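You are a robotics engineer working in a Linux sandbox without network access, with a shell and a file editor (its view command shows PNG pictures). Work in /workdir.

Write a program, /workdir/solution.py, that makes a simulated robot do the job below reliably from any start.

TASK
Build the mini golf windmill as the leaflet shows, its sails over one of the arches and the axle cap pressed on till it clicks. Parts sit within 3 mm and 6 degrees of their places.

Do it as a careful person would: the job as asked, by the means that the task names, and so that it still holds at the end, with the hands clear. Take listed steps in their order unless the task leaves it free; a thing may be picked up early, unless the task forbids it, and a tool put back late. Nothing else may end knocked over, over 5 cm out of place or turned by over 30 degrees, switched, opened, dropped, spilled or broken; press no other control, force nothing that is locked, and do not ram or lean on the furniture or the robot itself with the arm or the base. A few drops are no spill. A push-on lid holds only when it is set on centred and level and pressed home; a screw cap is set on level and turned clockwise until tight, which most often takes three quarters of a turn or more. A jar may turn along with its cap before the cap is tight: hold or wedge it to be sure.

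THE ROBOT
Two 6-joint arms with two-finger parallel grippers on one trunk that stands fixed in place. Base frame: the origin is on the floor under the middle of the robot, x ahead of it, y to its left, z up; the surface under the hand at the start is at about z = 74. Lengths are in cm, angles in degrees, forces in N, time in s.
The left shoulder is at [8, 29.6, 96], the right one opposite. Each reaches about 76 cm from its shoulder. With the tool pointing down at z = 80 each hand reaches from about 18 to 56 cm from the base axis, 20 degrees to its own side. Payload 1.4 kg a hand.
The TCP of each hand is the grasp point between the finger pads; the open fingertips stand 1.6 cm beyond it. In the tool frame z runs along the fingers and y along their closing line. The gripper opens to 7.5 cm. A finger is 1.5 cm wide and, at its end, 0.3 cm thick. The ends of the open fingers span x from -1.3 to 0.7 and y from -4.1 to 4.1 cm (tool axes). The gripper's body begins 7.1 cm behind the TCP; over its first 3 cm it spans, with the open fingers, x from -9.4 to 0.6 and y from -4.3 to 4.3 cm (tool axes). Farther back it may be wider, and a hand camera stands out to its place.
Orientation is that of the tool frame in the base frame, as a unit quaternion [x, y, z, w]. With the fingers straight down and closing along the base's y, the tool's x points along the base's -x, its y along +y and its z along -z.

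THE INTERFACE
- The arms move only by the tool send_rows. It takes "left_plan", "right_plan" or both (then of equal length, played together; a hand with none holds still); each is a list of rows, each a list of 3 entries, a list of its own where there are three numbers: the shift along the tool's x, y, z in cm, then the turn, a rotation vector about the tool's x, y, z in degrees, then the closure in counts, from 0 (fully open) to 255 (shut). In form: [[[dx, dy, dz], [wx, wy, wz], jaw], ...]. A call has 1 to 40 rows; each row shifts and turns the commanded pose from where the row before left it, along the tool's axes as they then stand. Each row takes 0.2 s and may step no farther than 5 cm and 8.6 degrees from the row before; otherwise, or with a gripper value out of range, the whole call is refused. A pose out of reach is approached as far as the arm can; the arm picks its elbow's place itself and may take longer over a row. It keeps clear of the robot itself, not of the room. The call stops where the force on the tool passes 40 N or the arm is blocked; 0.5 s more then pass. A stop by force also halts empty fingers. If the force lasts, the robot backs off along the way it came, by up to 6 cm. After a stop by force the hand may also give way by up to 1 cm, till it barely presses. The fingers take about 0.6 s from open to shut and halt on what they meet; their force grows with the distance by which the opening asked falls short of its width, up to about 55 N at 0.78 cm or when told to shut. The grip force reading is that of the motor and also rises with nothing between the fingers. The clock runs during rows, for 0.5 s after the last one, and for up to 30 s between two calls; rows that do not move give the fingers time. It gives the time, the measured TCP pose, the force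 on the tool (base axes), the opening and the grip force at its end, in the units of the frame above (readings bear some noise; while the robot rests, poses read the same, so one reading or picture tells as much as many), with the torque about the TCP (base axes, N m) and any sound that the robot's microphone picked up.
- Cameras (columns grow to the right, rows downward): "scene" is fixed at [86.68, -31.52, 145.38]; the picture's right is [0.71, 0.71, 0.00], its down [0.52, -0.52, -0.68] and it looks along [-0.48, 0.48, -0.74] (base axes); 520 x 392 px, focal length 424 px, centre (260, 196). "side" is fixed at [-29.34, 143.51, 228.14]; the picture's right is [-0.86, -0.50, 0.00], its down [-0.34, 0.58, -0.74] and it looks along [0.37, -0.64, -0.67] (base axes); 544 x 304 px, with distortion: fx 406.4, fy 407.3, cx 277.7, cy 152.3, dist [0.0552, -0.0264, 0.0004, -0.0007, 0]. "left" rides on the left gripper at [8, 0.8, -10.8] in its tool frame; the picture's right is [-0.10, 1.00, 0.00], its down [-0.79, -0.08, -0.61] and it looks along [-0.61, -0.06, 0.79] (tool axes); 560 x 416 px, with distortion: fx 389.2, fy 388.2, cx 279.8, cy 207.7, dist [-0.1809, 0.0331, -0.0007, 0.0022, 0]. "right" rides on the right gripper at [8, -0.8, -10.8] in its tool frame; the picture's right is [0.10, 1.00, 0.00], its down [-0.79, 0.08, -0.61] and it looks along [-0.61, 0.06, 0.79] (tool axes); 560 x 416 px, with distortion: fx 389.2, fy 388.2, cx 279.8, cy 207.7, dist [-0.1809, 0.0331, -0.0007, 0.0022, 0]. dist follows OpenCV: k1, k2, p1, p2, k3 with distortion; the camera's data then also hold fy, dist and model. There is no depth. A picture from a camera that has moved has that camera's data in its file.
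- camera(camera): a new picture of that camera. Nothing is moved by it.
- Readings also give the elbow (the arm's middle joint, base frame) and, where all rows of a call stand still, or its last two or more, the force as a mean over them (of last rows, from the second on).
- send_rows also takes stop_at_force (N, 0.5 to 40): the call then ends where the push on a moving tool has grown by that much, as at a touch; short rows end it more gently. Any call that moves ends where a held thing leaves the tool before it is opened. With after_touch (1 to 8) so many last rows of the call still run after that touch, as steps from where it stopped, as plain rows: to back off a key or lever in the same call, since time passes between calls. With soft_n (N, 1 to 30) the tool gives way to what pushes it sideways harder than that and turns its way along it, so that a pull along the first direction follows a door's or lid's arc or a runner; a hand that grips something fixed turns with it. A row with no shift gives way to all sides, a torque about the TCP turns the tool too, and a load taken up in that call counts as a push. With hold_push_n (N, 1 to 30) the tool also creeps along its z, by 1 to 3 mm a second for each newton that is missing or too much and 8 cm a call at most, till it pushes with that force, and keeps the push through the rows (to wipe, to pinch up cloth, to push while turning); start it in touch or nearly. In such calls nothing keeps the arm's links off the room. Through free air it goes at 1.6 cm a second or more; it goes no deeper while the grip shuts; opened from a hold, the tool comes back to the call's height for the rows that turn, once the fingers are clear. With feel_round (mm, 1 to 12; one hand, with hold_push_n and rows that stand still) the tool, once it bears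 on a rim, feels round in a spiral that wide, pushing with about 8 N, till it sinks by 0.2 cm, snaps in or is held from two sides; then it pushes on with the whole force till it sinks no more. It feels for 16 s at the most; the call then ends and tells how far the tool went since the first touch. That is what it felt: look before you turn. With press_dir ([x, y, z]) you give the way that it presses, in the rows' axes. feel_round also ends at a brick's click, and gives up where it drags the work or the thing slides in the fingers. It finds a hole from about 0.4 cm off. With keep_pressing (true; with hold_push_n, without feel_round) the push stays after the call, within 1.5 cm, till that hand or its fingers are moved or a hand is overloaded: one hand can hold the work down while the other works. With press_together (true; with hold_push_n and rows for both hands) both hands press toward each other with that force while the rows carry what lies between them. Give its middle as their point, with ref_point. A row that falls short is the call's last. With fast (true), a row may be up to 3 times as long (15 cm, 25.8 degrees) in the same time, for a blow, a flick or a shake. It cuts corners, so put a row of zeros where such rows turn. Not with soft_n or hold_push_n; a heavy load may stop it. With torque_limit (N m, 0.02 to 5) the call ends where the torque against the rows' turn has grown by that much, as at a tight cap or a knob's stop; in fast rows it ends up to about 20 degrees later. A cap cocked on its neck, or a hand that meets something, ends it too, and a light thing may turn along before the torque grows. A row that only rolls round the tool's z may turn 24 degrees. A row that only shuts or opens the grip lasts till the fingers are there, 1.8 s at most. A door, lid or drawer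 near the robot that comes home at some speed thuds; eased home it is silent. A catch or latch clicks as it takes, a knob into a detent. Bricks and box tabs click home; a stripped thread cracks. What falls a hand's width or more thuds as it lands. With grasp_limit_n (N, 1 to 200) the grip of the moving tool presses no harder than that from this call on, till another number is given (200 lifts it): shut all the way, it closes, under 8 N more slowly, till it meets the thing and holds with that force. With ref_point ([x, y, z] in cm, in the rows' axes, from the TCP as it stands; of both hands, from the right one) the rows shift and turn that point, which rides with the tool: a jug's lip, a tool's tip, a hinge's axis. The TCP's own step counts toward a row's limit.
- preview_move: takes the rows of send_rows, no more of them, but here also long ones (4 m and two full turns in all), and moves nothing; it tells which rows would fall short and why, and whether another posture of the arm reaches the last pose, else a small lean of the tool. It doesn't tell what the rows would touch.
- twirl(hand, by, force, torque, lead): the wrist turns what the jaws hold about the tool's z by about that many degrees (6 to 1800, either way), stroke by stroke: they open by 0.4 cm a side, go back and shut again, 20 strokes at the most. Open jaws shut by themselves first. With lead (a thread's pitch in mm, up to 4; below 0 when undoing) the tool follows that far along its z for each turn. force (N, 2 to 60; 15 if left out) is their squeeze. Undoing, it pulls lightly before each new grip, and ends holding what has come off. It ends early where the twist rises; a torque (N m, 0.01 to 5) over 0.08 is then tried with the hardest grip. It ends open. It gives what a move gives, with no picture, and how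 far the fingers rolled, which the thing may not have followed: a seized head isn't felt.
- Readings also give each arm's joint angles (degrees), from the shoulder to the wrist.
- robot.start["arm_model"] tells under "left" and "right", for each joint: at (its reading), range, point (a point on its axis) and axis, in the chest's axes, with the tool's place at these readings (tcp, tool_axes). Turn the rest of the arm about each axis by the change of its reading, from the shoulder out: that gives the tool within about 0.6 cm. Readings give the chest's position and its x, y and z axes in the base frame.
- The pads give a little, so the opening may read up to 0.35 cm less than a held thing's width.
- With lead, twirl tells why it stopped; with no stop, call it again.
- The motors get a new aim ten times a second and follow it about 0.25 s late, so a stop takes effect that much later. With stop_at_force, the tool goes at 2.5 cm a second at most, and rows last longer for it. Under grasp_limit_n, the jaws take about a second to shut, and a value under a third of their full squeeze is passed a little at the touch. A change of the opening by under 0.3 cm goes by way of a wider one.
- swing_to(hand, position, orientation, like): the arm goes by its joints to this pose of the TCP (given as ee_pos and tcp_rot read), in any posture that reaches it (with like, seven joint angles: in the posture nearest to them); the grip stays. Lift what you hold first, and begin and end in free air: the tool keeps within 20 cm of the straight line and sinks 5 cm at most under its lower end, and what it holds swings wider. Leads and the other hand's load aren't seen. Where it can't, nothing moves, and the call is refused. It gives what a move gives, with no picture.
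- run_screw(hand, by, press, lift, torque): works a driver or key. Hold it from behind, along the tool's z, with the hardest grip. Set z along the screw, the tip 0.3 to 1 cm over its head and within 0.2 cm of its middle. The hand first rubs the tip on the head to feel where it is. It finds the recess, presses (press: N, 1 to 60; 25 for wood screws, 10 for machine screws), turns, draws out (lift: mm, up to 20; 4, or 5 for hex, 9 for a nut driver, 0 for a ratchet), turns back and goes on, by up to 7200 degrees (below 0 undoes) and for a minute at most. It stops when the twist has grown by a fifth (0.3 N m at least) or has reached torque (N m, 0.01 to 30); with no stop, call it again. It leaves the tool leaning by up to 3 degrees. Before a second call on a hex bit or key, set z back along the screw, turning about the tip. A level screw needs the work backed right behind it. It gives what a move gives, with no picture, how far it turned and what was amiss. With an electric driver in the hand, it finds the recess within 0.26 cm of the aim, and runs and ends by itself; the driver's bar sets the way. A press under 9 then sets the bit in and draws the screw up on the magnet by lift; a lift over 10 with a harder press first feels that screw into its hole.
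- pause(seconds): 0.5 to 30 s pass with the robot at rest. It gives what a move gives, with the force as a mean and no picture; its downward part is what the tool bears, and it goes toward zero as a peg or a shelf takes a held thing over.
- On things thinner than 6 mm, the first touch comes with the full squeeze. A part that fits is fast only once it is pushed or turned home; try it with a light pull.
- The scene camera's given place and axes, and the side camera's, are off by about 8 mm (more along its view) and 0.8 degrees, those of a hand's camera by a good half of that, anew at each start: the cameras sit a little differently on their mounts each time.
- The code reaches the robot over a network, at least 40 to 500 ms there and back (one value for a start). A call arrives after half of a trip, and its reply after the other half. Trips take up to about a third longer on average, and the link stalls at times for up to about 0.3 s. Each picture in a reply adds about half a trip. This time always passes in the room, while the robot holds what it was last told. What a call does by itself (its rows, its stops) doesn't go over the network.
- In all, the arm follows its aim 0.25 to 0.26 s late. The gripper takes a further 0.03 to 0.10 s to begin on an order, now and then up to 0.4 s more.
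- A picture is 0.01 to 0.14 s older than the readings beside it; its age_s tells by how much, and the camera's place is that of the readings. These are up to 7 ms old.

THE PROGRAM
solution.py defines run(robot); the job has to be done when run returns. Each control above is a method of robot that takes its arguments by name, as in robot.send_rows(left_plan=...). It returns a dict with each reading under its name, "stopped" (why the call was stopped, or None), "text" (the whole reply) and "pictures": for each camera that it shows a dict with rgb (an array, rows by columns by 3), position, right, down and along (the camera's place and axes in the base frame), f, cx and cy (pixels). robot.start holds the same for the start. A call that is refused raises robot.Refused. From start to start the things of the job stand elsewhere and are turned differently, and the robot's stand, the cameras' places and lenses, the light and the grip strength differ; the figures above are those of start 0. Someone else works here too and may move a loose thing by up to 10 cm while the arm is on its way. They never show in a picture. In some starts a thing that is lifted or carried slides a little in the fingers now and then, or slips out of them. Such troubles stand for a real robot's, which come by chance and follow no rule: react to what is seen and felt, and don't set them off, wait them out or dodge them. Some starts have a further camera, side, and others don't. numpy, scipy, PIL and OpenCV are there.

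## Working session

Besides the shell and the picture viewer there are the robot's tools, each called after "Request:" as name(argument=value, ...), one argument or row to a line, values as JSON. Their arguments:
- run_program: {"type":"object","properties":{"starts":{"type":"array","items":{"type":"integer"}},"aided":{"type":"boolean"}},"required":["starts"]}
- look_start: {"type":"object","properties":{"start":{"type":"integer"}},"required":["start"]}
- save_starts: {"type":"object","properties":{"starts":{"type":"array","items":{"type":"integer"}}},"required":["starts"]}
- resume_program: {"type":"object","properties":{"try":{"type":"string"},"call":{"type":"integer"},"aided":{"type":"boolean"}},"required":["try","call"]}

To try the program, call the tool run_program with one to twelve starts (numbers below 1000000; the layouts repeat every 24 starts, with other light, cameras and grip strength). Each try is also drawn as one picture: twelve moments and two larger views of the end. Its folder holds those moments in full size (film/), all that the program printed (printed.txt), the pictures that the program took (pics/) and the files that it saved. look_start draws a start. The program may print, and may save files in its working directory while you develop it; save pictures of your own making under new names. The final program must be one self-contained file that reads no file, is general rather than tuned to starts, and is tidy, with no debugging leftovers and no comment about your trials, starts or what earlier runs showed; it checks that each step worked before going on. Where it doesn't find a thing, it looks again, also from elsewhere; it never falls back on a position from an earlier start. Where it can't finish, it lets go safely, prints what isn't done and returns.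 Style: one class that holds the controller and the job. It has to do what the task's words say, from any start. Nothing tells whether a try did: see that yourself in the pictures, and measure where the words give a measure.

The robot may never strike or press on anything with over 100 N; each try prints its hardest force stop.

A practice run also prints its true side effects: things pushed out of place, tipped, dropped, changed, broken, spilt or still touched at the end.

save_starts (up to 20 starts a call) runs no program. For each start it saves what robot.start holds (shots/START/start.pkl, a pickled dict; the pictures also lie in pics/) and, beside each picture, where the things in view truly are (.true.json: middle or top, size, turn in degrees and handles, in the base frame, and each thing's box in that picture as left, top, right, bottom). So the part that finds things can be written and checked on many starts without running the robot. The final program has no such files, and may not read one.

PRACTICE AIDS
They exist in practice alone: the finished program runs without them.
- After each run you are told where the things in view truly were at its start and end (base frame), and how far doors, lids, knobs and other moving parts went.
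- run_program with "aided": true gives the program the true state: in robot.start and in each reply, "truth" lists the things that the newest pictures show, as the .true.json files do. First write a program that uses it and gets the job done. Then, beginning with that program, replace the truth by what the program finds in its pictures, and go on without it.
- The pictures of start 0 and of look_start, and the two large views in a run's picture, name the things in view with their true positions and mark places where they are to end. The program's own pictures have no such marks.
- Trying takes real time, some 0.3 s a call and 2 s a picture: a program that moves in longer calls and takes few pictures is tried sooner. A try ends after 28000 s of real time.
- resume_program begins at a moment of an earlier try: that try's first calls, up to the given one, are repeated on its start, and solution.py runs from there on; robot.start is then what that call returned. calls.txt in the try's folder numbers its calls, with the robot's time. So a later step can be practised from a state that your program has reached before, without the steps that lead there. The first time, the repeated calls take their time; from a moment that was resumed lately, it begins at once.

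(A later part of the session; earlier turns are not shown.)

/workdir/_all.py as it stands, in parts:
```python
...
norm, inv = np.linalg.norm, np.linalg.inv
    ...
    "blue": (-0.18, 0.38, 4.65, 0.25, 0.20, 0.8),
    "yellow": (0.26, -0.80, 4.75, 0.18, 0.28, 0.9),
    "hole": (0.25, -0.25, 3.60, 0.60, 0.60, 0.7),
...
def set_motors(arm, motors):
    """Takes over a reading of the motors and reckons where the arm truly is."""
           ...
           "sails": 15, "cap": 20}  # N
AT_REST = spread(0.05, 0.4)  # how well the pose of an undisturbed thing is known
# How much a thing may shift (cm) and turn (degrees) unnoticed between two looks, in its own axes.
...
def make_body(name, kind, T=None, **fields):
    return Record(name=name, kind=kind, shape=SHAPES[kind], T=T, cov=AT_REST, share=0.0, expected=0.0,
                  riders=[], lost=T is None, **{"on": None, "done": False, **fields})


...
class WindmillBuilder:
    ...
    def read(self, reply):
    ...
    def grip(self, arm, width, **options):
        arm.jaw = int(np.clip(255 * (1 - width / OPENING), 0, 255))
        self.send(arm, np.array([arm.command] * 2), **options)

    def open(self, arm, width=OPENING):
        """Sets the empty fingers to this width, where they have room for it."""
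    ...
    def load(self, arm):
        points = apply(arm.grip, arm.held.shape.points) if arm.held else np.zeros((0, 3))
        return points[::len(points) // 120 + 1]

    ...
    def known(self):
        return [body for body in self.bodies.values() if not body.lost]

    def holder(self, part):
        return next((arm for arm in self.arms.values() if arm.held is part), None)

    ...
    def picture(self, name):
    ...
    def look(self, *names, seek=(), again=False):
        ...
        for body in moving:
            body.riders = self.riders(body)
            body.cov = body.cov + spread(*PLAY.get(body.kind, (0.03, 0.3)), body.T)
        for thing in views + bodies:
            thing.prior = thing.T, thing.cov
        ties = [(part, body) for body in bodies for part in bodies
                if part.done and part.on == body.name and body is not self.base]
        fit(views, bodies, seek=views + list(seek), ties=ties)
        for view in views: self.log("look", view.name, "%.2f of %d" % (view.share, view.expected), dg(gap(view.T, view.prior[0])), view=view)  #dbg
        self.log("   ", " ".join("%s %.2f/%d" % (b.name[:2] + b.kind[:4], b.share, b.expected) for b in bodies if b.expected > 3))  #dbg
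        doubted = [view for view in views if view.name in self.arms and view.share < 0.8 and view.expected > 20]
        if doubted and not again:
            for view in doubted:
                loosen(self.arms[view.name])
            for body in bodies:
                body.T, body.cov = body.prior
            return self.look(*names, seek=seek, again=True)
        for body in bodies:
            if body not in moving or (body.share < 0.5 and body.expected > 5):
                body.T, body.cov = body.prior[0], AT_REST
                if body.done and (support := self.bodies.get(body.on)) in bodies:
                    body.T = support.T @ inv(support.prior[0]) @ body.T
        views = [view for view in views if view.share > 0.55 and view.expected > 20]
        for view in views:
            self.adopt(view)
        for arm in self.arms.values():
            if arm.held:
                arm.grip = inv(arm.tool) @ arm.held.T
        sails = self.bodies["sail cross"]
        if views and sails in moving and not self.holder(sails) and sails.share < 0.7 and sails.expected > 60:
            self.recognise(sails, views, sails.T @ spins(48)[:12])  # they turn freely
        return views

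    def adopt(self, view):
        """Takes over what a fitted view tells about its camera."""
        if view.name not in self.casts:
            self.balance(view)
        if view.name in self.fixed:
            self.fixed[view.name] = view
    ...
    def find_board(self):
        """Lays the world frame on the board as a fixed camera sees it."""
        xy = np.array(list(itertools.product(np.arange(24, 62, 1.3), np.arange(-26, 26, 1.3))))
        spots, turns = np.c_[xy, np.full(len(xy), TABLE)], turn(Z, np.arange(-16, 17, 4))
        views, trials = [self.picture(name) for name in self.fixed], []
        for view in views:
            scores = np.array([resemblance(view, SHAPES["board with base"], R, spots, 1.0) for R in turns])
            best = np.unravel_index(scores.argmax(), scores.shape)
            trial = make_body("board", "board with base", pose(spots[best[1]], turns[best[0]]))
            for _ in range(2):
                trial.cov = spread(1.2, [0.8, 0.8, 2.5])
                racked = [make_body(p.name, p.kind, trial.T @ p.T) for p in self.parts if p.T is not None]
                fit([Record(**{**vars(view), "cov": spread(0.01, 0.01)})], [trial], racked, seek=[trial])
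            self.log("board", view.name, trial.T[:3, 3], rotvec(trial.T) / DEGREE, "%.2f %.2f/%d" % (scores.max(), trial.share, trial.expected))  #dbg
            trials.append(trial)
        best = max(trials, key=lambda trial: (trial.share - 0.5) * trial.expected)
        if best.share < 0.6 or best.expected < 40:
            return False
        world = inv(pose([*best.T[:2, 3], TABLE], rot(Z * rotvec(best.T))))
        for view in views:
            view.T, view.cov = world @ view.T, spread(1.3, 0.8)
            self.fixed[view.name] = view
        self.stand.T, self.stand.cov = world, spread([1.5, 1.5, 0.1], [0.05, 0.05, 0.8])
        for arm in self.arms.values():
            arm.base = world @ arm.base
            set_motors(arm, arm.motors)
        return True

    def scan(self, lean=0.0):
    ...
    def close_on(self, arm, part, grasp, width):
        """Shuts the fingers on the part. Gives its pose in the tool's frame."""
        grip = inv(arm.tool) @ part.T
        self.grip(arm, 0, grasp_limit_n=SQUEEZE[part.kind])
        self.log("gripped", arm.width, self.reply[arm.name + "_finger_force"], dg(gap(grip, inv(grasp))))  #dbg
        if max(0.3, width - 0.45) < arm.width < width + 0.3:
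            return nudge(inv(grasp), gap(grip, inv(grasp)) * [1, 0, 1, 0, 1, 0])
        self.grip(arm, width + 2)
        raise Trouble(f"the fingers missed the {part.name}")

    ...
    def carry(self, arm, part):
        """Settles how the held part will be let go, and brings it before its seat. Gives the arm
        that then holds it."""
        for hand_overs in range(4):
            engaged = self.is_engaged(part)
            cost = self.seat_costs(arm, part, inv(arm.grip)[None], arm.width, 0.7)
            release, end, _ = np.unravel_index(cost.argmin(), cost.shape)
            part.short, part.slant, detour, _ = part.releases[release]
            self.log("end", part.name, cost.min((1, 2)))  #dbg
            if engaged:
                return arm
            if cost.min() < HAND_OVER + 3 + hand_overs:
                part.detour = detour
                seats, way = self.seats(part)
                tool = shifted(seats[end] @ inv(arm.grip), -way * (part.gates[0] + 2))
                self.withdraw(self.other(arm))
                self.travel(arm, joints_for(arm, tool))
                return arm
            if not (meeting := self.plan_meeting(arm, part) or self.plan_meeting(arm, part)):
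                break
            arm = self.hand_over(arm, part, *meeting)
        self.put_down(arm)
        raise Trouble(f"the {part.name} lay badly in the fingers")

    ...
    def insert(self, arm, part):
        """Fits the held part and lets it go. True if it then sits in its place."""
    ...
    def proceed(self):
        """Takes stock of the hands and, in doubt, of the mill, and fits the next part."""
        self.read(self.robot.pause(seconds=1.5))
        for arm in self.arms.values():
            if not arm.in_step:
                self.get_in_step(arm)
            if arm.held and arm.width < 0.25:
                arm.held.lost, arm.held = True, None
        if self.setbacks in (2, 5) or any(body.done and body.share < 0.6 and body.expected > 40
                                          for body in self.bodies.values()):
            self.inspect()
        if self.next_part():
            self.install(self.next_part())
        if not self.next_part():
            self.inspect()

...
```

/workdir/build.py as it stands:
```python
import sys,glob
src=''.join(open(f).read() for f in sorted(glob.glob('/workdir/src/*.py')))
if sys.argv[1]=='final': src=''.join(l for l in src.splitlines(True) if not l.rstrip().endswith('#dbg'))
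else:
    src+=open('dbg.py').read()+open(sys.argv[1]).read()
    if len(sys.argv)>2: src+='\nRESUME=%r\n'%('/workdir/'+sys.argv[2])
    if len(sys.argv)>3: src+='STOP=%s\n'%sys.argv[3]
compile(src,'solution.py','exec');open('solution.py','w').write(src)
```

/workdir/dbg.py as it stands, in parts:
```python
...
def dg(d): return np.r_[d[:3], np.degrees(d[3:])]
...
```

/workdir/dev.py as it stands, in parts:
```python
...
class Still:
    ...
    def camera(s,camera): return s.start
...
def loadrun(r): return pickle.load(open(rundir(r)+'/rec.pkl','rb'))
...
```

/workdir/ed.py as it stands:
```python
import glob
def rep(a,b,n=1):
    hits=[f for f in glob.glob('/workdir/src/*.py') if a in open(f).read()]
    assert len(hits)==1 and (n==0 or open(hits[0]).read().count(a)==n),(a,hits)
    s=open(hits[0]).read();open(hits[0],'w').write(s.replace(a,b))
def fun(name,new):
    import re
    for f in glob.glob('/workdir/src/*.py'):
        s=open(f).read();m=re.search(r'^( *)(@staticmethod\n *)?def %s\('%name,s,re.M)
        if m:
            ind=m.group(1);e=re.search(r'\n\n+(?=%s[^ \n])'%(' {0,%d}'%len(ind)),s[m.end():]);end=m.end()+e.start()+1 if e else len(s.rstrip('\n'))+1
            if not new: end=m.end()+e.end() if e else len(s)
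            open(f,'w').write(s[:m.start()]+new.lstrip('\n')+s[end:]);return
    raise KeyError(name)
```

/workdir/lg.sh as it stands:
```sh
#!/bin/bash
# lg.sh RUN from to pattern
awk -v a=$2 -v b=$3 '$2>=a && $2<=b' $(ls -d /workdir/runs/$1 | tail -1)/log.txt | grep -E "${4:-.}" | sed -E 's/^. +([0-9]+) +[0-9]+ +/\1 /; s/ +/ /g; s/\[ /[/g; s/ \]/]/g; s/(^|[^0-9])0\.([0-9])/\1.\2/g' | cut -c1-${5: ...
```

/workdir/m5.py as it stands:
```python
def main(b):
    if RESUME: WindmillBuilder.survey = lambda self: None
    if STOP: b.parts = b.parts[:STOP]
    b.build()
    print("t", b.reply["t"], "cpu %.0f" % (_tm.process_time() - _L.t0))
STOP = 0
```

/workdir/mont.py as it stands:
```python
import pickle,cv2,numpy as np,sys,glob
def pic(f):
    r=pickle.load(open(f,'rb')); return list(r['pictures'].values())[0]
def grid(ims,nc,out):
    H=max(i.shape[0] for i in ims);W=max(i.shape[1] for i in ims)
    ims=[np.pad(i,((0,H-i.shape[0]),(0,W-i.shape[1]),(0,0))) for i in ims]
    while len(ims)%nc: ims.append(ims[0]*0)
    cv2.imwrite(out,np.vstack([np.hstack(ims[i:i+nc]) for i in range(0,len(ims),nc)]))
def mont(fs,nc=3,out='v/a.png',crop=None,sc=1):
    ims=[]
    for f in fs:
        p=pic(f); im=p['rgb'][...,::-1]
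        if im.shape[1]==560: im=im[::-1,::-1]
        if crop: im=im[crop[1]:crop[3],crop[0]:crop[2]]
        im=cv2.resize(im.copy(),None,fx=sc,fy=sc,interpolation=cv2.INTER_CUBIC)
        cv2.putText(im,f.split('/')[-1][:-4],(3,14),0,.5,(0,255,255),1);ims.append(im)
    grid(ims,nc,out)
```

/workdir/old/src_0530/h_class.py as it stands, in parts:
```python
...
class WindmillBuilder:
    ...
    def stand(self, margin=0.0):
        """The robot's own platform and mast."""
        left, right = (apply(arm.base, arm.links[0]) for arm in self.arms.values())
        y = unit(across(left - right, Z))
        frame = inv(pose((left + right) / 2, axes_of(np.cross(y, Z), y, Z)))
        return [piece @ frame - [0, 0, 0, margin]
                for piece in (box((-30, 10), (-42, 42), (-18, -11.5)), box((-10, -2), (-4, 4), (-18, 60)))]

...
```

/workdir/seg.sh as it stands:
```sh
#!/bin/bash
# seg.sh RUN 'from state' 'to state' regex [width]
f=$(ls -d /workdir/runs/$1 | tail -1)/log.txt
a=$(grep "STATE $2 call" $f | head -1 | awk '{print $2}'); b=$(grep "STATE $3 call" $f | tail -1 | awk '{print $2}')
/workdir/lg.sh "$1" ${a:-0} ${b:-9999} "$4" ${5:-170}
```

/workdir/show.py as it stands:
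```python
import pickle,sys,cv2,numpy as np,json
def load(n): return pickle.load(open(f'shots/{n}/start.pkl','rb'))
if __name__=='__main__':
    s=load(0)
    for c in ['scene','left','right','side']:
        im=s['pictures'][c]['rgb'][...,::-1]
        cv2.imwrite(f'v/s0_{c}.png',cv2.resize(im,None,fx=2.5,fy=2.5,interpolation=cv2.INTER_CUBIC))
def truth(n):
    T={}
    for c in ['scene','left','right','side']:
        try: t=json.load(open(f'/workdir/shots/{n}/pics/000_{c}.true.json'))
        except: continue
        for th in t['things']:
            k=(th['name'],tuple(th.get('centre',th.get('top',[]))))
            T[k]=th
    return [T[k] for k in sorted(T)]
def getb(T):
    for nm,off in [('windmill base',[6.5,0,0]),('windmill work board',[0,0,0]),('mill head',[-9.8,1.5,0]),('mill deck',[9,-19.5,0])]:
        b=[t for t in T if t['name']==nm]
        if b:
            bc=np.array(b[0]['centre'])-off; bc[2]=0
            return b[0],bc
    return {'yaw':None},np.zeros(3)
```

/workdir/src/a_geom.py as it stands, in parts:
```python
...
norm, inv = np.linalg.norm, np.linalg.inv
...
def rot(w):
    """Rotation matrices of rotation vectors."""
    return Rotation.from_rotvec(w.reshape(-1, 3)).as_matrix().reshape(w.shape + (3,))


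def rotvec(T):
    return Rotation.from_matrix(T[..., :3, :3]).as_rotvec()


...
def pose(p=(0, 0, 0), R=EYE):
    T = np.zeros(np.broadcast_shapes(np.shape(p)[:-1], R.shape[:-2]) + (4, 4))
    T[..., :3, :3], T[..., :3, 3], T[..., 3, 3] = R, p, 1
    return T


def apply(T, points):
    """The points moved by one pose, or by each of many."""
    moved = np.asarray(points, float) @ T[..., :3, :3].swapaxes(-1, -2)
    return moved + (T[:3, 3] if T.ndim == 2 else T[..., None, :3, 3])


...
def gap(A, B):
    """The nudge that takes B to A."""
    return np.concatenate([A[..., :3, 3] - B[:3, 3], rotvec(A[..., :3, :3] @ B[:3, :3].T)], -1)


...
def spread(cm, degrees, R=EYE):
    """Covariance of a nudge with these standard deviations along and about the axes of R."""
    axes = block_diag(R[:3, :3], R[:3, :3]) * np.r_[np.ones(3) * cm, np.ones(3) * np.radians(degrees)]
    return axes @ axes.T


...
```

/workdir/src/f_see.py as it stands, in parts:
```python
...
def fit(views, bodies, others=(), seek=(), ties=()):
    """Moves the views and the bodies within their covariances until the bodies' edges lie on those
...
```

```bash
cd /workdir; python3 - <<'EOF'
from ed import *
rep('"yellow": (0.26, -0.80, 4.75, 0.18, 0.28, 0.9)','"yellow": (0.26, -0.73, 4.55, 0.17, 0.29, 0.95)')
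EOF
./seg.sh 049_start210 'sail cross done' 'cap' 'plan|confirm|creep|TROUBLE|gripped|travel' 150 | awk 'NR<=24'; echo; ./lg.sh 049_start205 1290 1400 'plan cap left|confirm|TROUBLE|gripped|look left' 150 | head -30
```

```text
737 plan cap left .94 = .68 + .26 best .41 .17 [0. 0. .86] [-.34 0. -.94]
737 plan cap right .60 = .46 + .14 best .27 .13 [0. 0. .86] [-.34 0. -.94]
738 travel left 1.8 1 21 [10. -5. 100. 62. 0. 0.] [-3.54 26.12 28.51]
741 travel right 1.8 2 24 [39.22 32.8 121.98 32.36 -25.15 67.12] [-17.7 -12.88 4.19]
746 confirm cap 1.00/40 [-18.04 -12.71 -.03] 
746 creep [.14 -.04 -2.2 .09 -.88 -.55] lag [-.1 -0. .04 .31 .63 .27] [-1.5 -.2 .6]
747 creep [-.14 -.2 -1.67 -.34 -.41 -.42] lag [.07 .11 -.06 .5 -.06 -.45] [.1 .2 1.8]
748 creep [-.06 -.1 -1.2 -.38 -.27 -.28] lag [.07 .06 -.11 .18 .08 -.61] [-.2 -.6 .8]
749 creep [0. -.09 -.73 -.37 -.26 -.28] lag [.1 -0. -.14 -.04 .07 -.8] [-.2 .8 1.2]
750 creep [-.03 -.05 -.35 -.23 -.35 .42] lag [.08 -.02 -.27 -.11 -.07 -.31] [0. -.8 1.3]
751 creep [.03 -.04 .05 -0. -.39 .38] lag [.13 -.03 -.22 .08 -.09 -.4] [-.4 -.3 1.8]
755 confirm cap 1.00/45 [-18.07 -12.71 -.04] 
755 creep [.09 .06 -.61 -.26 -.44 .36] lag [.12 -.04 -.2 -0. -.07 -.27] [-.3 .3 1.8]
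756 creep [.14 .02 -.5 -.22 -.78 .43] lag [.23 -.05 -.34 -.04 -.64 -.08] [-.1 -2.4 6.7]
757 creep [.13 .02 -.46 -.29 -1.01 .45] lag [.31 -.03 -.56 -.18 -1.22 .01] [1.8 -3.2 8.8]
758 TROUBLE the fingers met something on their way to the cap
762 travel right 1.8 2 12 [33.68 3.26 123.45 56.56 -26.12 27.94] [-19.85 -19.18 17.29]
766 travel right 1.8 1 11 [61.44 9.28 106.48 64.79 -4.55 98.22] [-22.72 -8.55 19.03]
770 travel right 1.8 1 5 [43.25 8.99 113.47 59.82 -19.52 83.71] [-18.5 -12.1 18.34]
773 plan cap left .50 = .24 + .25 best .23 .17 [0. 0. .86] [-.34 0. -.94]
773 plan cap right .38 = .21 + .14 best .21 .13 [0. 0. .86] [-.34 0. -.94]
775 travel right 1.8 1 7 [42.41 31.72 120.34 34.86 -18.68 71.54] [-17.68 -12.66 4.05]
780 confirm cap 1.00/40 [-18.07 -12.73 .01] 
780 creep [.12 -.26 -2.12 .03 -.2 1.03] lag [.11 -.18 -.2 -0. -.41 .54] [-1. -.5 1.6]

1297 plan cap left .56 = .34 + .21 best .34 .07 [0. 0. 1.09] [0. 0. -1.]
1302 look left .15 of 312 [-.03 -.11 .06 -.14 -.19 -.08] #1302
1304 look left .37 of 326 [-.46 -.52 -.26 -.46 .13 -1.79] #1304
1304 confirm cap .03/47 [.72 12.64 .63] 
1309 TROUBLE the fingers met something on their way to the cap
1332 look left .41 of 681 [-.14 -.14 .21 -.31 .25 -.8] #1332
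1334 look left .98 of 690 [.69 .19 .43 -.9 -.99 -2.02] #1334
1338 look left .47 of 750 [-.07 -.07 .1 -.44 -.17 .23] #1338
1340 look left .93 of 745 [1.05 .3 -.04 .01 -.64 -1.77] #1340
1344 look left .56 of 594 [.27 -.19 -.25 .19 -1.01 -.23] #1344
1346 look left .97 of 583 [1.35 -.07 -.36 .43 -1.56 -2.04] #1346
1346 plan cap left .53 = .30 + .16 best .30 .06 [0. 0. 1.09] [0. 0. -1.]
1351 look left .13 of 307 [.15 .08 -.03 .02 -.17 .1] #1351
1353 look left .53 of 371 [-.08 -.79 .31 -.62 -1.91 -2.32] #1353
1353 confirm cap .36/47 [.8 12.52 .62] 
1359 TROUBLE the fingers met something on their way to the cap
1382 look left .37 of 741 [-.08 -.06 .04 -.18 .34 .03] #1382
1384 look left .97 of 729 [.94 .29 .17 -.49 -.92 -1.99] #1384
1388 look left .47 of 624 [.08 -.16 .1 -.02 -.07 -.05] #1388
1390 look left .93 of 618 [.96 .18 -.01 -.32 -1.28 -1.16] #1390
1394 look left .42 of 663 [-.11 .08 .24 -.13 -.25 .72] #1394
1396 look left .97 of 666 [1.38 -.11 -.18 .24 -1.92 -1.73] #1396
1396 plan cap left .48 = .32 + .15 best .32 .06 [0. 0. 1.09] [0. 0. -1.]
```

```bash
cd /workdir; cat > solution.py <<'EOF'
import pickle
def run(robot):
    rec=pickle.load(open('/workdir/runs/049_start205/rec.pkl','rb'))[0]
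    def show(tag,q):
        r=robot.camera(camera='left')
        print(tag,q['t'],q['left_wrist_force'],q['left_width'],q['left_finger_force'],q['left_ee_pos'],[(t['name'][:11],t['centre'],t['yaw'],t['tilt']) for t in r['truth'] if t['name'] in('windmill work board',) or (t['name']=='plain mill wall' and t['centre'][1]<15)])
    show(66,robot.send_rows(**{**rec[66][1],'grasp_limit_n':8}))
    show(67,robot.send_rows(**rec[67][1]))
    show(68,robot.send_rows(**rec[66][1]))
EOF
```

```text
(no output)
```

Request:
resume_program(
  try="049_start205",
  call=65,
  aided=true,
)

```text
start 205: the program ran to its end; ended at 128 s after 6 calls; force stops 0; side effects: mill wall2 is still touched; picture: runs/051_start205/film.png
truly, at the start (base frame, cm): plain mill wall middle [57.0, 17.0, 80.0], turned 0.0 degrees; arched mill wall middle [38.5, 14.0, 78.7], turned -90.0 degrees; plain mill wall middle [57.0, 11.0, 80.0], turned 0.0 degrees; arched mill wall middle [44.5, 14.0, 78.7], turned -90.0 degrees; mill deck middle [58.0, -25.5, 76.0], turned -90.0 degrees; tower tube middle [40.9, -13.7, 79.1], turned -7.0 degrees; mill head middle [39.2, -4.5, 78.9], turned -90.0 degrees; cork spacer middle [32.4, 7.3, 74.8], turned 6.0 degrees; sail cross middle [42.5, -25.0, 75.5], turned -90.0 degrees; yellow axle cap middle [49.8, 6.6, 75.2], turned 12.0 degrees; green long-sleeved shirt middle [48.1, 35.1, 76.6], its own corners (two of the hem, then the upper outer ends) [[43.5, 34.5, 74.3], [43.0, 38.9, 74.1], [50.6, 41.2, 75.6], [56.0, 31.5, 74.4]], the middle of its top edge [51.4, 44.9, 74.2], 17% lying open; red t-shirt middle [45.2, -48.0, 76.2], its own corners (two of the hem, then the upper outer ends) [[40.1, -50.4, 74.3], [45.6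, -47.4, 74.2], [48.4, -54.2, 74.1], [40.8, -36.5, 74.1]], the middle of its top edge [49.7, -44.5, 74.2], 22% lying open
truly, at the end (base frame, cm): plain mill wall middle [57.0, 17.0, 80.0], turned 0.0 degrees; arched mill wall middle [38.5, 14.0, 78.7], turned -90.0 degrees; plain mill wall middle [56.7, 11.1, 83.6], turned -2.0 degrees; arched mill wall middle [44.5, 14.0, 78.7], turned -90.0 degrees; mill deck middle [58.0, -25.5, 76.0], turned -90.0 degrees; tower tube middle [40.9, -13.7, 79.1], turned -7.0 degrees; mill head middle [39.2, -4.5, 78.9], turned -90.0 degrees; cork spacer middle [32.4, 7.3, 74.8], turned 6.0 degrees; sail cross middle [42.5, -25.0, 75.5], turned -90.0 degrees; yellow axle cap middle [49.8, 6.6, 75.2], turned 12.0 degrees; windmill work board middle [49.0, -6.0, 75.5], turned -90.0 degrees; windmill base middle [55.5, -6.0, 75.5], turned -90.0 degrees; green long-sleeved shirt middle [48.1, 35.1, 76.6], its own corners (two of the hem, then the upper outer ends) [[43.5, 34.5, 74.3], [43.0, 38.9, 74.1], [50.6, 41.2, 75.6], [56.0, 31.5, 74.4]], the middle of its top edge [51.4, 44.9, 74.2], 17% lying open; windmill leaflet middle [77.4, -4.1, 87.3], turned -94.0 degrees; red t-shirt middle [45.2, -48.0, 76.2], its own corners (two of the hem, then the upper outer ends) [[40.1, -50.4, 74.3], [45.6, -47.4, 74.2], [48.4, -54.2, 74.1], [40.8, -36.5, 74.1]], the middle of its top edge [49.7, -44.5, 74.2], 22% lying open; folded t-shirt middle [71.1, -45.0, 77.1], turned -89.0 degrees
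66 121.4 [-2.3, 0.6, 1.0] 0.6 9.8 [52.56, 11.19, 82.96] [('plain mill ', [57.0, 11.0, 80.0], -1.0, 0), ('windmill wo', [49.0, -6.0, 75.5], -90.0, 0)]
67 124.9 [0.2, 0.4, -2.4] 0.6 9.5 [52.45, 11.23, 86.85] [('plain mill ', [56.7, 11.0, 83.5], -2.0, 2), ('windmill wo', [49.0, -6.0, 75.5], -90.0, 0)]
68 126.9 [0.5, 0.2, -2.3] 0.58 27.3 [52.31, 11.27, 86.86] [('plain mill ', [56.7, 11.1, 83.6], -2.0, 3), ('windmill wo', [49.0, -6.0, 75.5], -90.0, 0)]
```

```bash
cd /workdir; cat > t52.py <<'EOF'
exec(open('dev.py').read())
# sideways drift and rise of the tool in each lift out of a rack
for r in sorted(glob.glob('runs/'+sys.argv[1])):
    rec=loadrun(r[5:])[0];s=''
    G=[int(l.split()[1]) for l in open(r+'/log.txt') if ' gripped ' in l]
    for n in G[:4]:
        h='left' if 'left_plan' in rec[n][1] else 'right';k=n+1
        while rec[k+1][0]=='send_rows' and h+'_plan' in rec[k+1][1]: k+=1
        d=np.array(rec[k][2][h+'_ee_pos'])-rec[n][2][h+'_ee_pos'];s+=' | %4.1f %4.1f %3.1f F%.0f'%(*d,norm(rec[n][2][h+'_wrist_force'][:2]))
    print(r[-3:],s)
EOF
python3 t52.py '049*'; python3 t52.py '044*'
```

```text
192  | -0.3 -0.1 3.9 F2 | -0.3 -0.0 3.9 F0 | -0.3 -0.2 4.2 F4 | -0.3 -0.1 4.3 F1
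193  | -0.1 -0.2 3.7 F2 | -0.1 -0.1 4.1 F1 |  0.0 -0.2 3.9 F5 | -0.2 -0.3 4.0 F6
194  | -0.1 -0.1 3.9 F5 | -0.1  0.1 4.1 F0 | -0.2 -0.2 3.8 F1 | -0.1 -0.4 4.0 F5
196  | -0.2  0.0 3.8 F1 | -0.2 -0.1 3.9 F0 | -0.3 -0.1 4.2 F3 | -0.4  0.0 4.2 F3
201  | -0.2 -0.0 4.0 F3 | -0.2  0.1 4.0 F1 | -0.1 -0.3 4.0 F2 | -0.1  0.1 4.3 F1
203  | -0.1 -0.1 4.1 F2 | -0.2  0.1 4.0 F1 | -0.1 -0.4 4.0 F1 | -0.2 -0.3 3.9 F5
204  |  0.0  0.1 4.1 F2 | -0.3  0.1 4.1 F4 | -0.3  0.1 4.4 F2 | -0.2  0.0 4.5 F2
205  | -0.6  0.2 3.8 F6 | -0.2  0.1 4.0 F1 | -0.1 -0.1 3.7 F5 | -0.1 -0.1 3.9 F1
207  | -0.1 -0.2 3.8 F6 | -0.2  0.2 4.0 F5 | -0.1 -0.2 3.9 F1 | -0.2 -0.3 3.9 F4
208  | -0.2  0.1 3.9 F3 | -0.3 -0.2 3.8 F3 | -0.3 -0.1 4.4 F4 | -0.3 -0.1 4.2 F2
210  | -0.3  0.1 4.1 F5 | -0.3  0.1 4.0 F4 | -0.4 -0.0 4.3 F3 | -0.3  0.1 4.3 F2
213  |  0.0 -0.0 4.2 F2 | -0.1  0.1 4.1 F4 | -0.1 -0.4 3.9 F1 | -0.0 -0.3 3.8 F3
168  | -0.3 -0.1 3.9 F1 | -0.3 -0.0 3.9 F0 | -0.3 -0.2 4.3 F2 | -0.3 -0.1 4.2 F3
169  | -0.1 -0.3 3.8 F4 | -0.2  0.2 4.1 F4 | -0.1 -0.3 4.0 F1 | -0.1 -0.2 3.9 F5
171  | -0.3  0.1 3.8 F1 | -0.3 -0.1 4.0 F1 | -0.3 -0.1 4.2 F2 | -0.3  0.0 4.4 F3
172  | -0.2  0.0 3.9 F2 | -0.2 -0.1 3.9 F0 | -0.2 -0.1 4.1 F2 | -0.2 -0.0 4.3 F3
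174  | -0.2  0.0 4.1 F1 | -0.3  0.1 4.2 F2 | -0.2  0.0 4.4 F3 | -0.2  0.1 4.5 F3
175  | -0.2  0.2 3.8 F0 | -0.3 -0.0 3.8 F1 | -0.2 -0.2 4.0 F3 | -0.1 -0.3 3.9 F3
176  | -0.3  0.2 4.0 F0 | -0.1  0.1 4.0 F1 | -0.2 -0.2 3.8 F1 | -0.2 -0.4 3.8 F6
178  | -0.2  0.0 4.0 F5 | -0.4  0.1 3.9 F1 | -0.0 -0.1 3.6 F1 | -0.1  0.0 4.3 F3
179  |  0.1 -0.1 3.9 F4 |  0.1  0.2 4.2 F1 | -0.3 -0.4 3.8 F5 | -0.3 -0.4 4.0 F2
182  | -0.1 -0.0 4.1 F2 | -0.2  0.0 4.1 F1 | -0.1 -0.4 3.9 F1 | -0.2 -0.3 4.0 F5
183  | -0.2 -0.2 3.7 F4 | -0.4  0.2 4.0 F1 | -0.1 -0.1 4.1 F2 | -0.2 -0.3 4.1 F0
191  | -0.4  0.1 4.0 F3 | -0.4 -0.1 4.0 F2 | -0.2 -0.0 4.3 F2 | -0.4  0.0 4.4 F2
```

```bash
cd /workdir; grep -n "def spread" -A10 src/a_geom.py; grep -n "def nudge" -A14 src/a_geom.py; cat > /tmp/e.py <<'EOF'
import sys; sys.path.insert(0,'/workdir')
from ed import *
rep('''AT_REST = spread''','''LIGHT_SQUEEZE = 8  # N
AT_REST = spread''')
rep('''        """Shuts the fingers on the part. Gives its pose in the tool's frame."""''',
'''        """Shuts the fingers on the part, so lightly that it can't jam in its rack. Gives its pose in
        the tool's frame."""''')
rep('''        self.grip(arm, 0, grasp_limit_n=SQUEEZE[part.kind])
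''','''        self.grip(arm, 0, grasp_limit_n=LIGHT_SQUEEZE)
''')
rep('''        """Settles how the held part will be let go, and brings it before its seat. Gives the arm
        that then holds it."""
        for hand_overs in range(4):
''','''        """Grips the held part firmly, settles how it will be let go, and brings it before its seat.
        Gives the arm that then holds it."""
        for hand_overs in range(4):
            self.grip(arm, 0, grasp_limit_n=SQUEEZE[part.kind])
''')
rep('''        world = inv(pose([*best.T[:2, 3], TABLE], rot(Z * rotvec(best.T))))
        for view in views:
            view.T, view.cov = world @ view.T, spread(1.3, 0.8)
            self.fixed[view.name] = view
        self.stand.T, self.stand.cov = world, spread([1.5, 1.5, 0.1], [0.05, 0.05, 0.8])
        for arm in self.arms.values():
            arm.base = world @ arm.base
            set_motors(arm, arm.motors)
        return True
''','''        for view in views:
            view.cov, self.fixed[view.name] = spread(1.3, 0.8), view
        self.stand.T, self.stand.cov = pose(), spread([1.5, 1.5, 0.1], [0.05, 0.05, 0.8])
        self.move_world(best.T, TABLE)
        return True

    def move_world(self, board, level=0.0):
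        """Moves the world frame under this pose of the board. What lies on the board goes along."""
        world = inv(pose([*board[:2, 3], level], rot(Z * rotvec(board))))
        beside = [part for part in self.parts if part.T is not None and (abs(part.T[:2, 3]) > BOARD_HALF).any()]
        for thing in [*self.fixed.values(), self.stand, *beside]:
            thing.T = world @ thing.T
        for arm in self.arms.values():
            arm.base = world @ arm.base
            set_motors(arm, arm.motors)

    def follow_board(self):
        """Checks with the fixed cameras whether the board has been shifted, and allows for that."""
        views, bodies = [self.picture(name) for name in self.fixed], self.known()
        trial = make_body("board", "board with base", pose())
        for _ in range(2):
            trial.cov = spread([1.2, 1.2, 0.02], [0.05, 0.05, 2])
            loose = [make_body(p.name, p.kind, trial.T @ p.T) for p in self.parts if p in bodies]
            fit([Record(**vars(view)) for view in views], [trial], loose, seek=[trial])
        self.log("BOARD", dg(gap(trial.T, pose())), "%.2f/%d" % (trial.share, trial.expected))  #dbg
        if trial.share > 0.7 and trial.expected > 40 and norm(apply(trial.T, CORNERS) - CORNERS, axis=1).max() > 0.6:
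            self.move_world(trial.T)
            for arm in self.arms.values():
                arm.cov[24:30, 24:30] += spread([0.2, 0.2, 0], [0, 0, 0.3])
''')
EOF
sed -n 185,257p src/f_see.py
```

```text
76:def spread(cm, degrees, R=EYE):
77-    """Covariance of a nudge with these standard deviations along and about the axes of R."""
78-    axes = block_diag(R[:3, :3], R[:3, :3]) * np.r_[np.ones(3) * cm, np.ones(3) * np.radians(degrees)]
79-    return axes @ axes.T
80-
81-
82-def limited(v, length):
83-    return v * min(1, length / (norm(v) + 1e-12))
84-
85-
86-def across(v, direction):
62:def nudge(T, d):
63-    """T shifted by d[:3] and turned about its own origin by d[3:], both in the outer axes."""
64-    return pose(T[:3, 3] + d[..., :3], rot(d[..., 3:]) @ T[:3, :3])
65-
66-
67-def gap(A, B):
68-    """The nudge that takes B to A."""
69-    return np.concatenate([A[..., :3, 3] - B[:3, 3], rotvec(A[..., :3, :3] @ B[:3, :3].T)], -1)
70-
71-
72-def shifted(T, v):
73-    return pose(T[..., :3, 3] + v, T[..., :3, :3])
74-
75-
76-def spread(cm, degrees, R=EYE):
def fit(views, bodies, others=(), seek=(), ties=()):
    """Moves the views and the bodies within their covariances until the bodies' edges lie on those
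    in the pictures, and narrows the covariances. The things in `seek` may be many pixels off, and
    `ties` are pairs of a part and the body on whose plug or axle it sits.
    Notes on each thing how much of its edges was to be `expected` and what `share` was found."""
    things = views + bodies
    priors = [thing.T for thing in things]
    for thing in seek:
        if thing in views:
            lock(thing, [thing], [b for b in bodies if b not in seek], bodies + list(others))
        else:
            lock(thing, views, [thing] + thing.riders, bodies + list(others))
    info = block_diag(*[inv(thing.cov) for thing in things])
    for widths in ((3.0, 2.0, 2.0), (1.5, 1.2, 1.2)):
        edges = joined([find_edges(view, bodies, others, 4) for view in views])
        own = np.c_[edges.view[:, None] == range(len(views)), edges.body[:, None] == range(len(bodies))]
        J = np.hstack([edge_terms(edges, thing.T) * own[:, [i]] * (-1 if i < len(views) else 1)
                       for i, thing in enumerate(things)])
        group = np.unique(edges.edge * len(views) + edges.view, return_inverse=True)[1]
        pull = info @ np.concatenate([gap(prior, thing.T) for prior, thing in zip(priors, things)])
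        d, stiffness = np.zeros(len(pull)), info
        for terms, miss in (tie_terms(things, *tie) for tie in ties):
            stiffness, pull = stiffness + terms.T @ terms, pull + miss @ terms
        for width in widths:
            aim, suits = match(edges.offset, edges.strength, J @ d, width)
            # The points of one edge share their error, so a long edge counts less than its length.
            w = suits * edges.weight
            w = w / (0.4 ** 2 + 0.25 ** 2 * np.bincount(group, w)[group])
            cov = inv(stiffness + (J.T * w) @ J)
            d = cov @ (pull + (w * aim) @ J)
        for thing, step in zip(things, d.reshape(-1, 6)):
            thing.T = nudge(thing.T, step)
    found = edges.weight * (match(edges.offset, edges.strength, J @ d, 1.5)[1] > 0.15)
    for i, thing in enumerate(things):
        thing.cov = cov[6 * i:6 * i + 6, 6 * i:6 * i + 6]
        thing.expected = edges.weight @ own[:, i]
        thing.share = found @ own[:, i] / (thing.expected + 1e-6)


def clearings(view, bodies):
    """For each pixel, how far it is from the nearest edge of these bodies."""
    blank = np.ones(view.size[::-1], np.uint8)
    blank[tuple(find_edges(view, bodies, (), 1).pixels.round().astype(int).T[::-1])] = 0
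    return np.dstack([cv2.distanceTransform(blank, cv2.DIST_L2, 3)] * 3)


def resemblance(view, shape, R, spots, margin):
    """How much the picture looks like the shape, turned by R, at each of the spots: 0 to 1. Edges
    that belong to known things count less."""
    scores = np.zeros(len(spots))
    tiles = np.floor(spots[:, :2] / 16) @ [1, 100]
    for tile in np.unique(tiles):
        here = np.flatnonzero(tiles == tile)
        T = pose(spots[here].mean(0), R)
        points, _, sideways, colours, lengths, _ = outline_of(shape, T, view.T[:3, 3])
        local, eye = apply(inv(T), points), apply(inv(T), view.T[:3, 3])
        weight = lengths * norm(sideways, axis=1)
        for solid in shape.solids:
            weight = weight * ~hides(solid, local, eye)
        count = int(np.clip(weight.sum() / 4, 32, 120))
        i = np.searchsorted(weight.cumsum(), (np.arange(count) + 0.5) / count * weight.sum())
        pairs = (points[i] - T[:3, 3])[:, None] + unit(sideways[i])[:, None] * [[-margin], [margin]]
        pixels = project(view, spots[here, None, None] + pairs)
        tones = sample(view.tones, pixels)
        contrast = (tones[:, :, 0] - tones[:, :, 1]) ** 2 @ [3, 3, 1]
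        alike = (likeness(tones, colours[i]) * shows(view, pixels)).prod(2)
        if view.clear is not None:
            half = norm(pixels[:, :, 0] - pixels[:, :, 1], axis=2) / 2 + 0.1
            alike *= np.clip(sample(view.clear, pixels.mean(2))[..., 0] / half, 0.3, 1)
        scores[here] = (alike * contrast / (contrast + 0.05)).mean(1)
    return scores
```

```bash
cd /workdir; python3 /tmp/e.py; cat > /tmp/e.py <<'EOF'
import sys; sys.path.insert(0,'/workdir')
from ed import *
fun('move_world','''
    def off_board(self):
        """The robot's stand and the parts that lie on the table."""
        return [self.stand] + [part for part in self.parts
                               if part.T is not None and (abs(part.T[:2, 3]) > BOARD_HALF).any()]

    def move_world(self, board, level=0.0):
        """Moves the world frame under this pose of the board. What lies on the board goes along."""
        world = inv(pose([*board[:2, 3], level], rot(Z * rotvec(board))))
        for thing in [*self.fixed.values(), *self.off_board()]:
            thing.T = world @ thing.T
        for arm in self.arms.values():
            arm.base = world @ arm.base
            set_motors(arm, arm.motors)
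''')
fun('follow_board','''
    def follow_board(self):
        """Checks with the fixed cameras whether the board has been shifted, and allows for that."""
        views = [self.picture(name) for name in self.fixed]
        aboard = [body for body in self.known() if body not in self.off_board() and not self.holder(body)]
        for view in views:
            swing = np.r_[np.cross(Z, view.T[:3, 3]), Z] * 2 * DEGREE
            cov = view.cov + spread([1.2, 1.2, 0], 0) + np.outer(swing, swing)
            for _ in range(2):
                view.cov = cov
                fit([view], [make_body(body.name, body.kind, body.T) for body in aboard], seek=[view])
        for view in views: self.log("BOARD", view.name, dg(gap(self.fixed[view.name].T @ inv(view.T), pose()))[[0, 1, 5]], "%.2f/%d" % (view.share, view.expected))  #dbg
        best = max(views, key=lambda view: (view.share - 0.5) * view.expected)
        board = self.fixed[best.name].T @ inv(best.T)
        shift = norm(board[:2, 3]) + BOARD_HALF[1] * abs(rotvec(board)[2])
        if best.share > 0.75 and best.expected > 100 and shift > 0.5:
            self.log("BOARD MOVED", shift, lvl=0)  #dbg
            self.move_world(board)
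            for arm in self.arms.values():
                arm.cov[24:30, 24:30] += spread([0.15, 0.15, 0], [0, 0, 0.2])
''')
rep('''                body.T, body.cov = body.prior
            return self.look''','''                body.T, body.cov = body.prior
            self.follow_board()
            return self.look''')
rep('''                arm.held.lost, arm.held = True, None
''','''                arm.held.lost, arm.held = True, None
        self.follow_board()
''')
rep('''"""Takes stock of the hands and, in doubt, of the mill, and fits the next part."""''','''"""Takes stock of the hands, the board and, in doubt, the mill, and fits the next part."""''')
EOF
python3 /tmp/e.py; python3 build.py m5.py runs/049_start205/state_first_plain_wall.pkl; grep -c "" runs/049_start205/log.txt; grep -h "look scene\|look side" runs/049*/log.txt | awk '$2<8{print $5,$6,$8}' | tr '\n' ';'
```

```text
2519
```

Request:
resume_program(
  try="049_start205",
  call=71,
)

```text
start 205: the program ran to its end; ended at 2194 s after 1329 calls; force stops 0; side effects: mill deck on the floor; mill tower on the floor; mill head on the floor; mill spacer on the floor; picture: runs/052_start205/film.png
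truly, at the start (base frame, cm): plain mill wall middle [57.0, 17.0, 80.0], turned 0.0 degrees; arched mill wall middle [38.5, 14.0, 78.7], turned -90.0 degrees; plain mill wall middle [57.0, 11.0, 80.0], turned 0.0 degrees; arched mill wall middle [44.5, 14.0, 78.7], turned -90.0 degrees; mill deck middle [58.0, -25.5, 76.0], turned -90.0 degrees; tower tube middle [40.9, -13.7, 79.1], turned -7.0 degrees; mill head middle [39.2, -4.5, 78.9], turned -90.0 degrees; cork spacer middle [32.4, 7.3, 74.8], turned 6.0 degrees; sail cross middle [42.5, -25.0, 75.5], turned -90.0 degrees; yellow axle cap middle [49.8, 6.6, 75.2], turned 12.0 degrees; green long-sleeved shirt middle [48.1, 35.1, 76.6], its own corners (two of the hem, then the upper outer ends) [[43.5, 34.5, 74.3], [43.0, 38.9, 74.1], [50.6, 41.2, 75.6], [56.0, 31.5, 74.4]], the middle of its top edge [51.4, 44.9, 74.2], 17% lying open; red t-shirt middle [45.2, -48.0, 76.2], its own corners (two of the hem, then the upper outer ends) [[40.1, -50.4, 74.3], [45.6, -47.4, 74.2], [48.4, -54.2, 74.1], [40.8, -36.5, 74.1]], the middle of its top edge [49.7, -44.5, 74.2], 22% lying open
truly, at the end (base frame, cm): plain mill wall middle [44.6, -3.7, 81.5], turned -89.0 degrees; arched mill wall middle [43.4, -6.1, 77.6], turned -109.0 degrees; plain mill wall middle [42.2, -10.7, 79.7], turned -89.0 degrees; arched mill wall middle [42.8, -8.1, 83.6], turned -109.0 degrees; mill deck middle [10.8, -31.5, 1.4], turned 98.0 degrees; tower tube middle [31.8, -8.3, 2.2], turned 98.0 degrees; mill head middle [30.7, -34.7, 2.5], turned 84.0 degrees; sail cross middle [42.0, -24.5, 75.5], turned -87.0 degrees; yellow axle cap middle [47.5, 7.4, 75.2], turned 15.0 degrees; green long-sleeved shirt middle [48.1,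 35.1, 76.6], its own corners (two of the hem, then the upper outer ends) [[43.5, 34.5, 74.3], [43.0, 38.9, 74.1], [50.6, 41.2, 75.6], [56.0, 31.5, 74.4]], the middle of its top edge [51.4, 44.9, 74.2], 17% lying open; red t-shirt middle [45.2, -48.0, 76.2], its own corners (two of the hem, then the upper outer ends) [[40.1, -50.4, 74.3], [45.6, -47.4, 74.2], [48.4, -54.2, 74.1], [40.8, -36.5, 74.1]], the middle of its top edge [49.7, -44.5, 74.2], 22% lying open; windmill base middle [53.9, -4.8, 75.5], turned -87.0 degrees; folded t-shirt middle [71.1, -45.0, 77.1], turned -89.0 degrees
BOARD MOVED 3.3249500304777406
Setback: no hand can take the spacer to its place
FOUND spacer [-16.16  13.28   0.81] [0. 0. 1.] False 
SOUND heard: thud, thud, thud, thud
Setback: the spacer can't be found
SKEW -1.3
Setback: the spacer can't be found
Setback: the spacer can't be found
Setback: the spacer can't be found
SKEW -2.8
Setback: the spacer can't be found
Setback: the spacer can't be found
Setback: the spacer can't be found
Not done: spacer, sail cross, cap.
t 2193.4 cpu 316
```

```bash
cd /workdir && ls runs | tail -20 && cat lg.sh seg.sh build.py m5.py && ls runs/052_start205
```

```text
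044_start191
045_start169
046_start168
047_start168
048_start168
049_start192
049_start193
049_start194
049_start196
049_start201
049_start203
049_start204
049_start205
049_start207
049_start208
049_start210
049_start213
050_start205
051_start205
052_start205
#!/bin/bash
# lg.sh RUN from to pattern
awk -v a=$2 -v b=$3 '$2>=a && $2<=b' $(ls -d /workdir/runs/$1 | tail -1)/log.txt | grep -E "${4:-.}" | sed -E 's/^. +([0-9]+) +[0-9]+ +/\1 /; s/ +/ /g; s/\[ /[/g; s/ \]/]/g; s/(^|[^0-9])0\.([0-9])/\1.\2/g' | cut -c1-${5:-190}
#!/bin/bash
# seg.sh RUN 'from state' 'to state' regex [width]
f=$(ls -d /workdir/runs/$1 | tail -1)/log.txt
a=$(grep "STATE $2 call" $f | head -1 | awk '{print $2}'); b=$(grep "STATE $3 call" $f | tail -1 | awk '{print $2}')
/workdir/lg.sh "$1" ${a:-0} ${b:-9999} "$4" ${5:-170}
import sys,glob
src=''.join(open(f).read() for f in sorted(glob.glob('/workdir/src/*.py')))
if sys.argv[1]=='final': src=''.join(l for l in src.splitlines(True) if not l.rstrip().endswith('#dbg'))
else:
    src+=open('dbg.py').read()+open(sys.argv[1]).read()
    if len(sys.argv)>2: src+='\nRESUME=%r\n'%('/workdir/'+sys.argv[2])
    if len(sys.argv)>3: src+='STOP=%s\n'%sys.argv[3]
compile(src,'solution.py','exec');open('solution.py','w').write(src)
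def main(b):
    if RESUME: WindmillBuilder.survey = lambda self: None
    if STOP: b.parts = b.parts[:STOP]
    b.build()
    print("t", b.reply["t"], "cpu %.0f" % (_tm.process_time() - _L.t0))
STOP = 0
calls.txt
film
film.png
log.txt
pics
printed.txt
rec.pkl
solution.py
state_deck.pkl
state_deck_done.pkl
state_first_arched_wall.pkl
state_first_arched_wall_done.pkl
state_first_plain_wall.pkl
state_first_plain_wall_done.pkl
state_head.pkl
state_head_done.pkl
state_second_arched_wall.pkl
state_second_arched_wall_done.pkl
state_second_plain_wall.pkl
state_second_plain_wall_done.pkl
state_spacer_again.pkl
state_trouble_1037.pkl
state_trouble_1155.pkl
state_trouble_1242.pkl
state_trouble_1329.pkl
state_trouble_563.pkl
state_trouble_752.pkl
state_trouble_863.pkl
state_trouble_950.pkl
state_tube.pkl
state_tube_done.pkl
```

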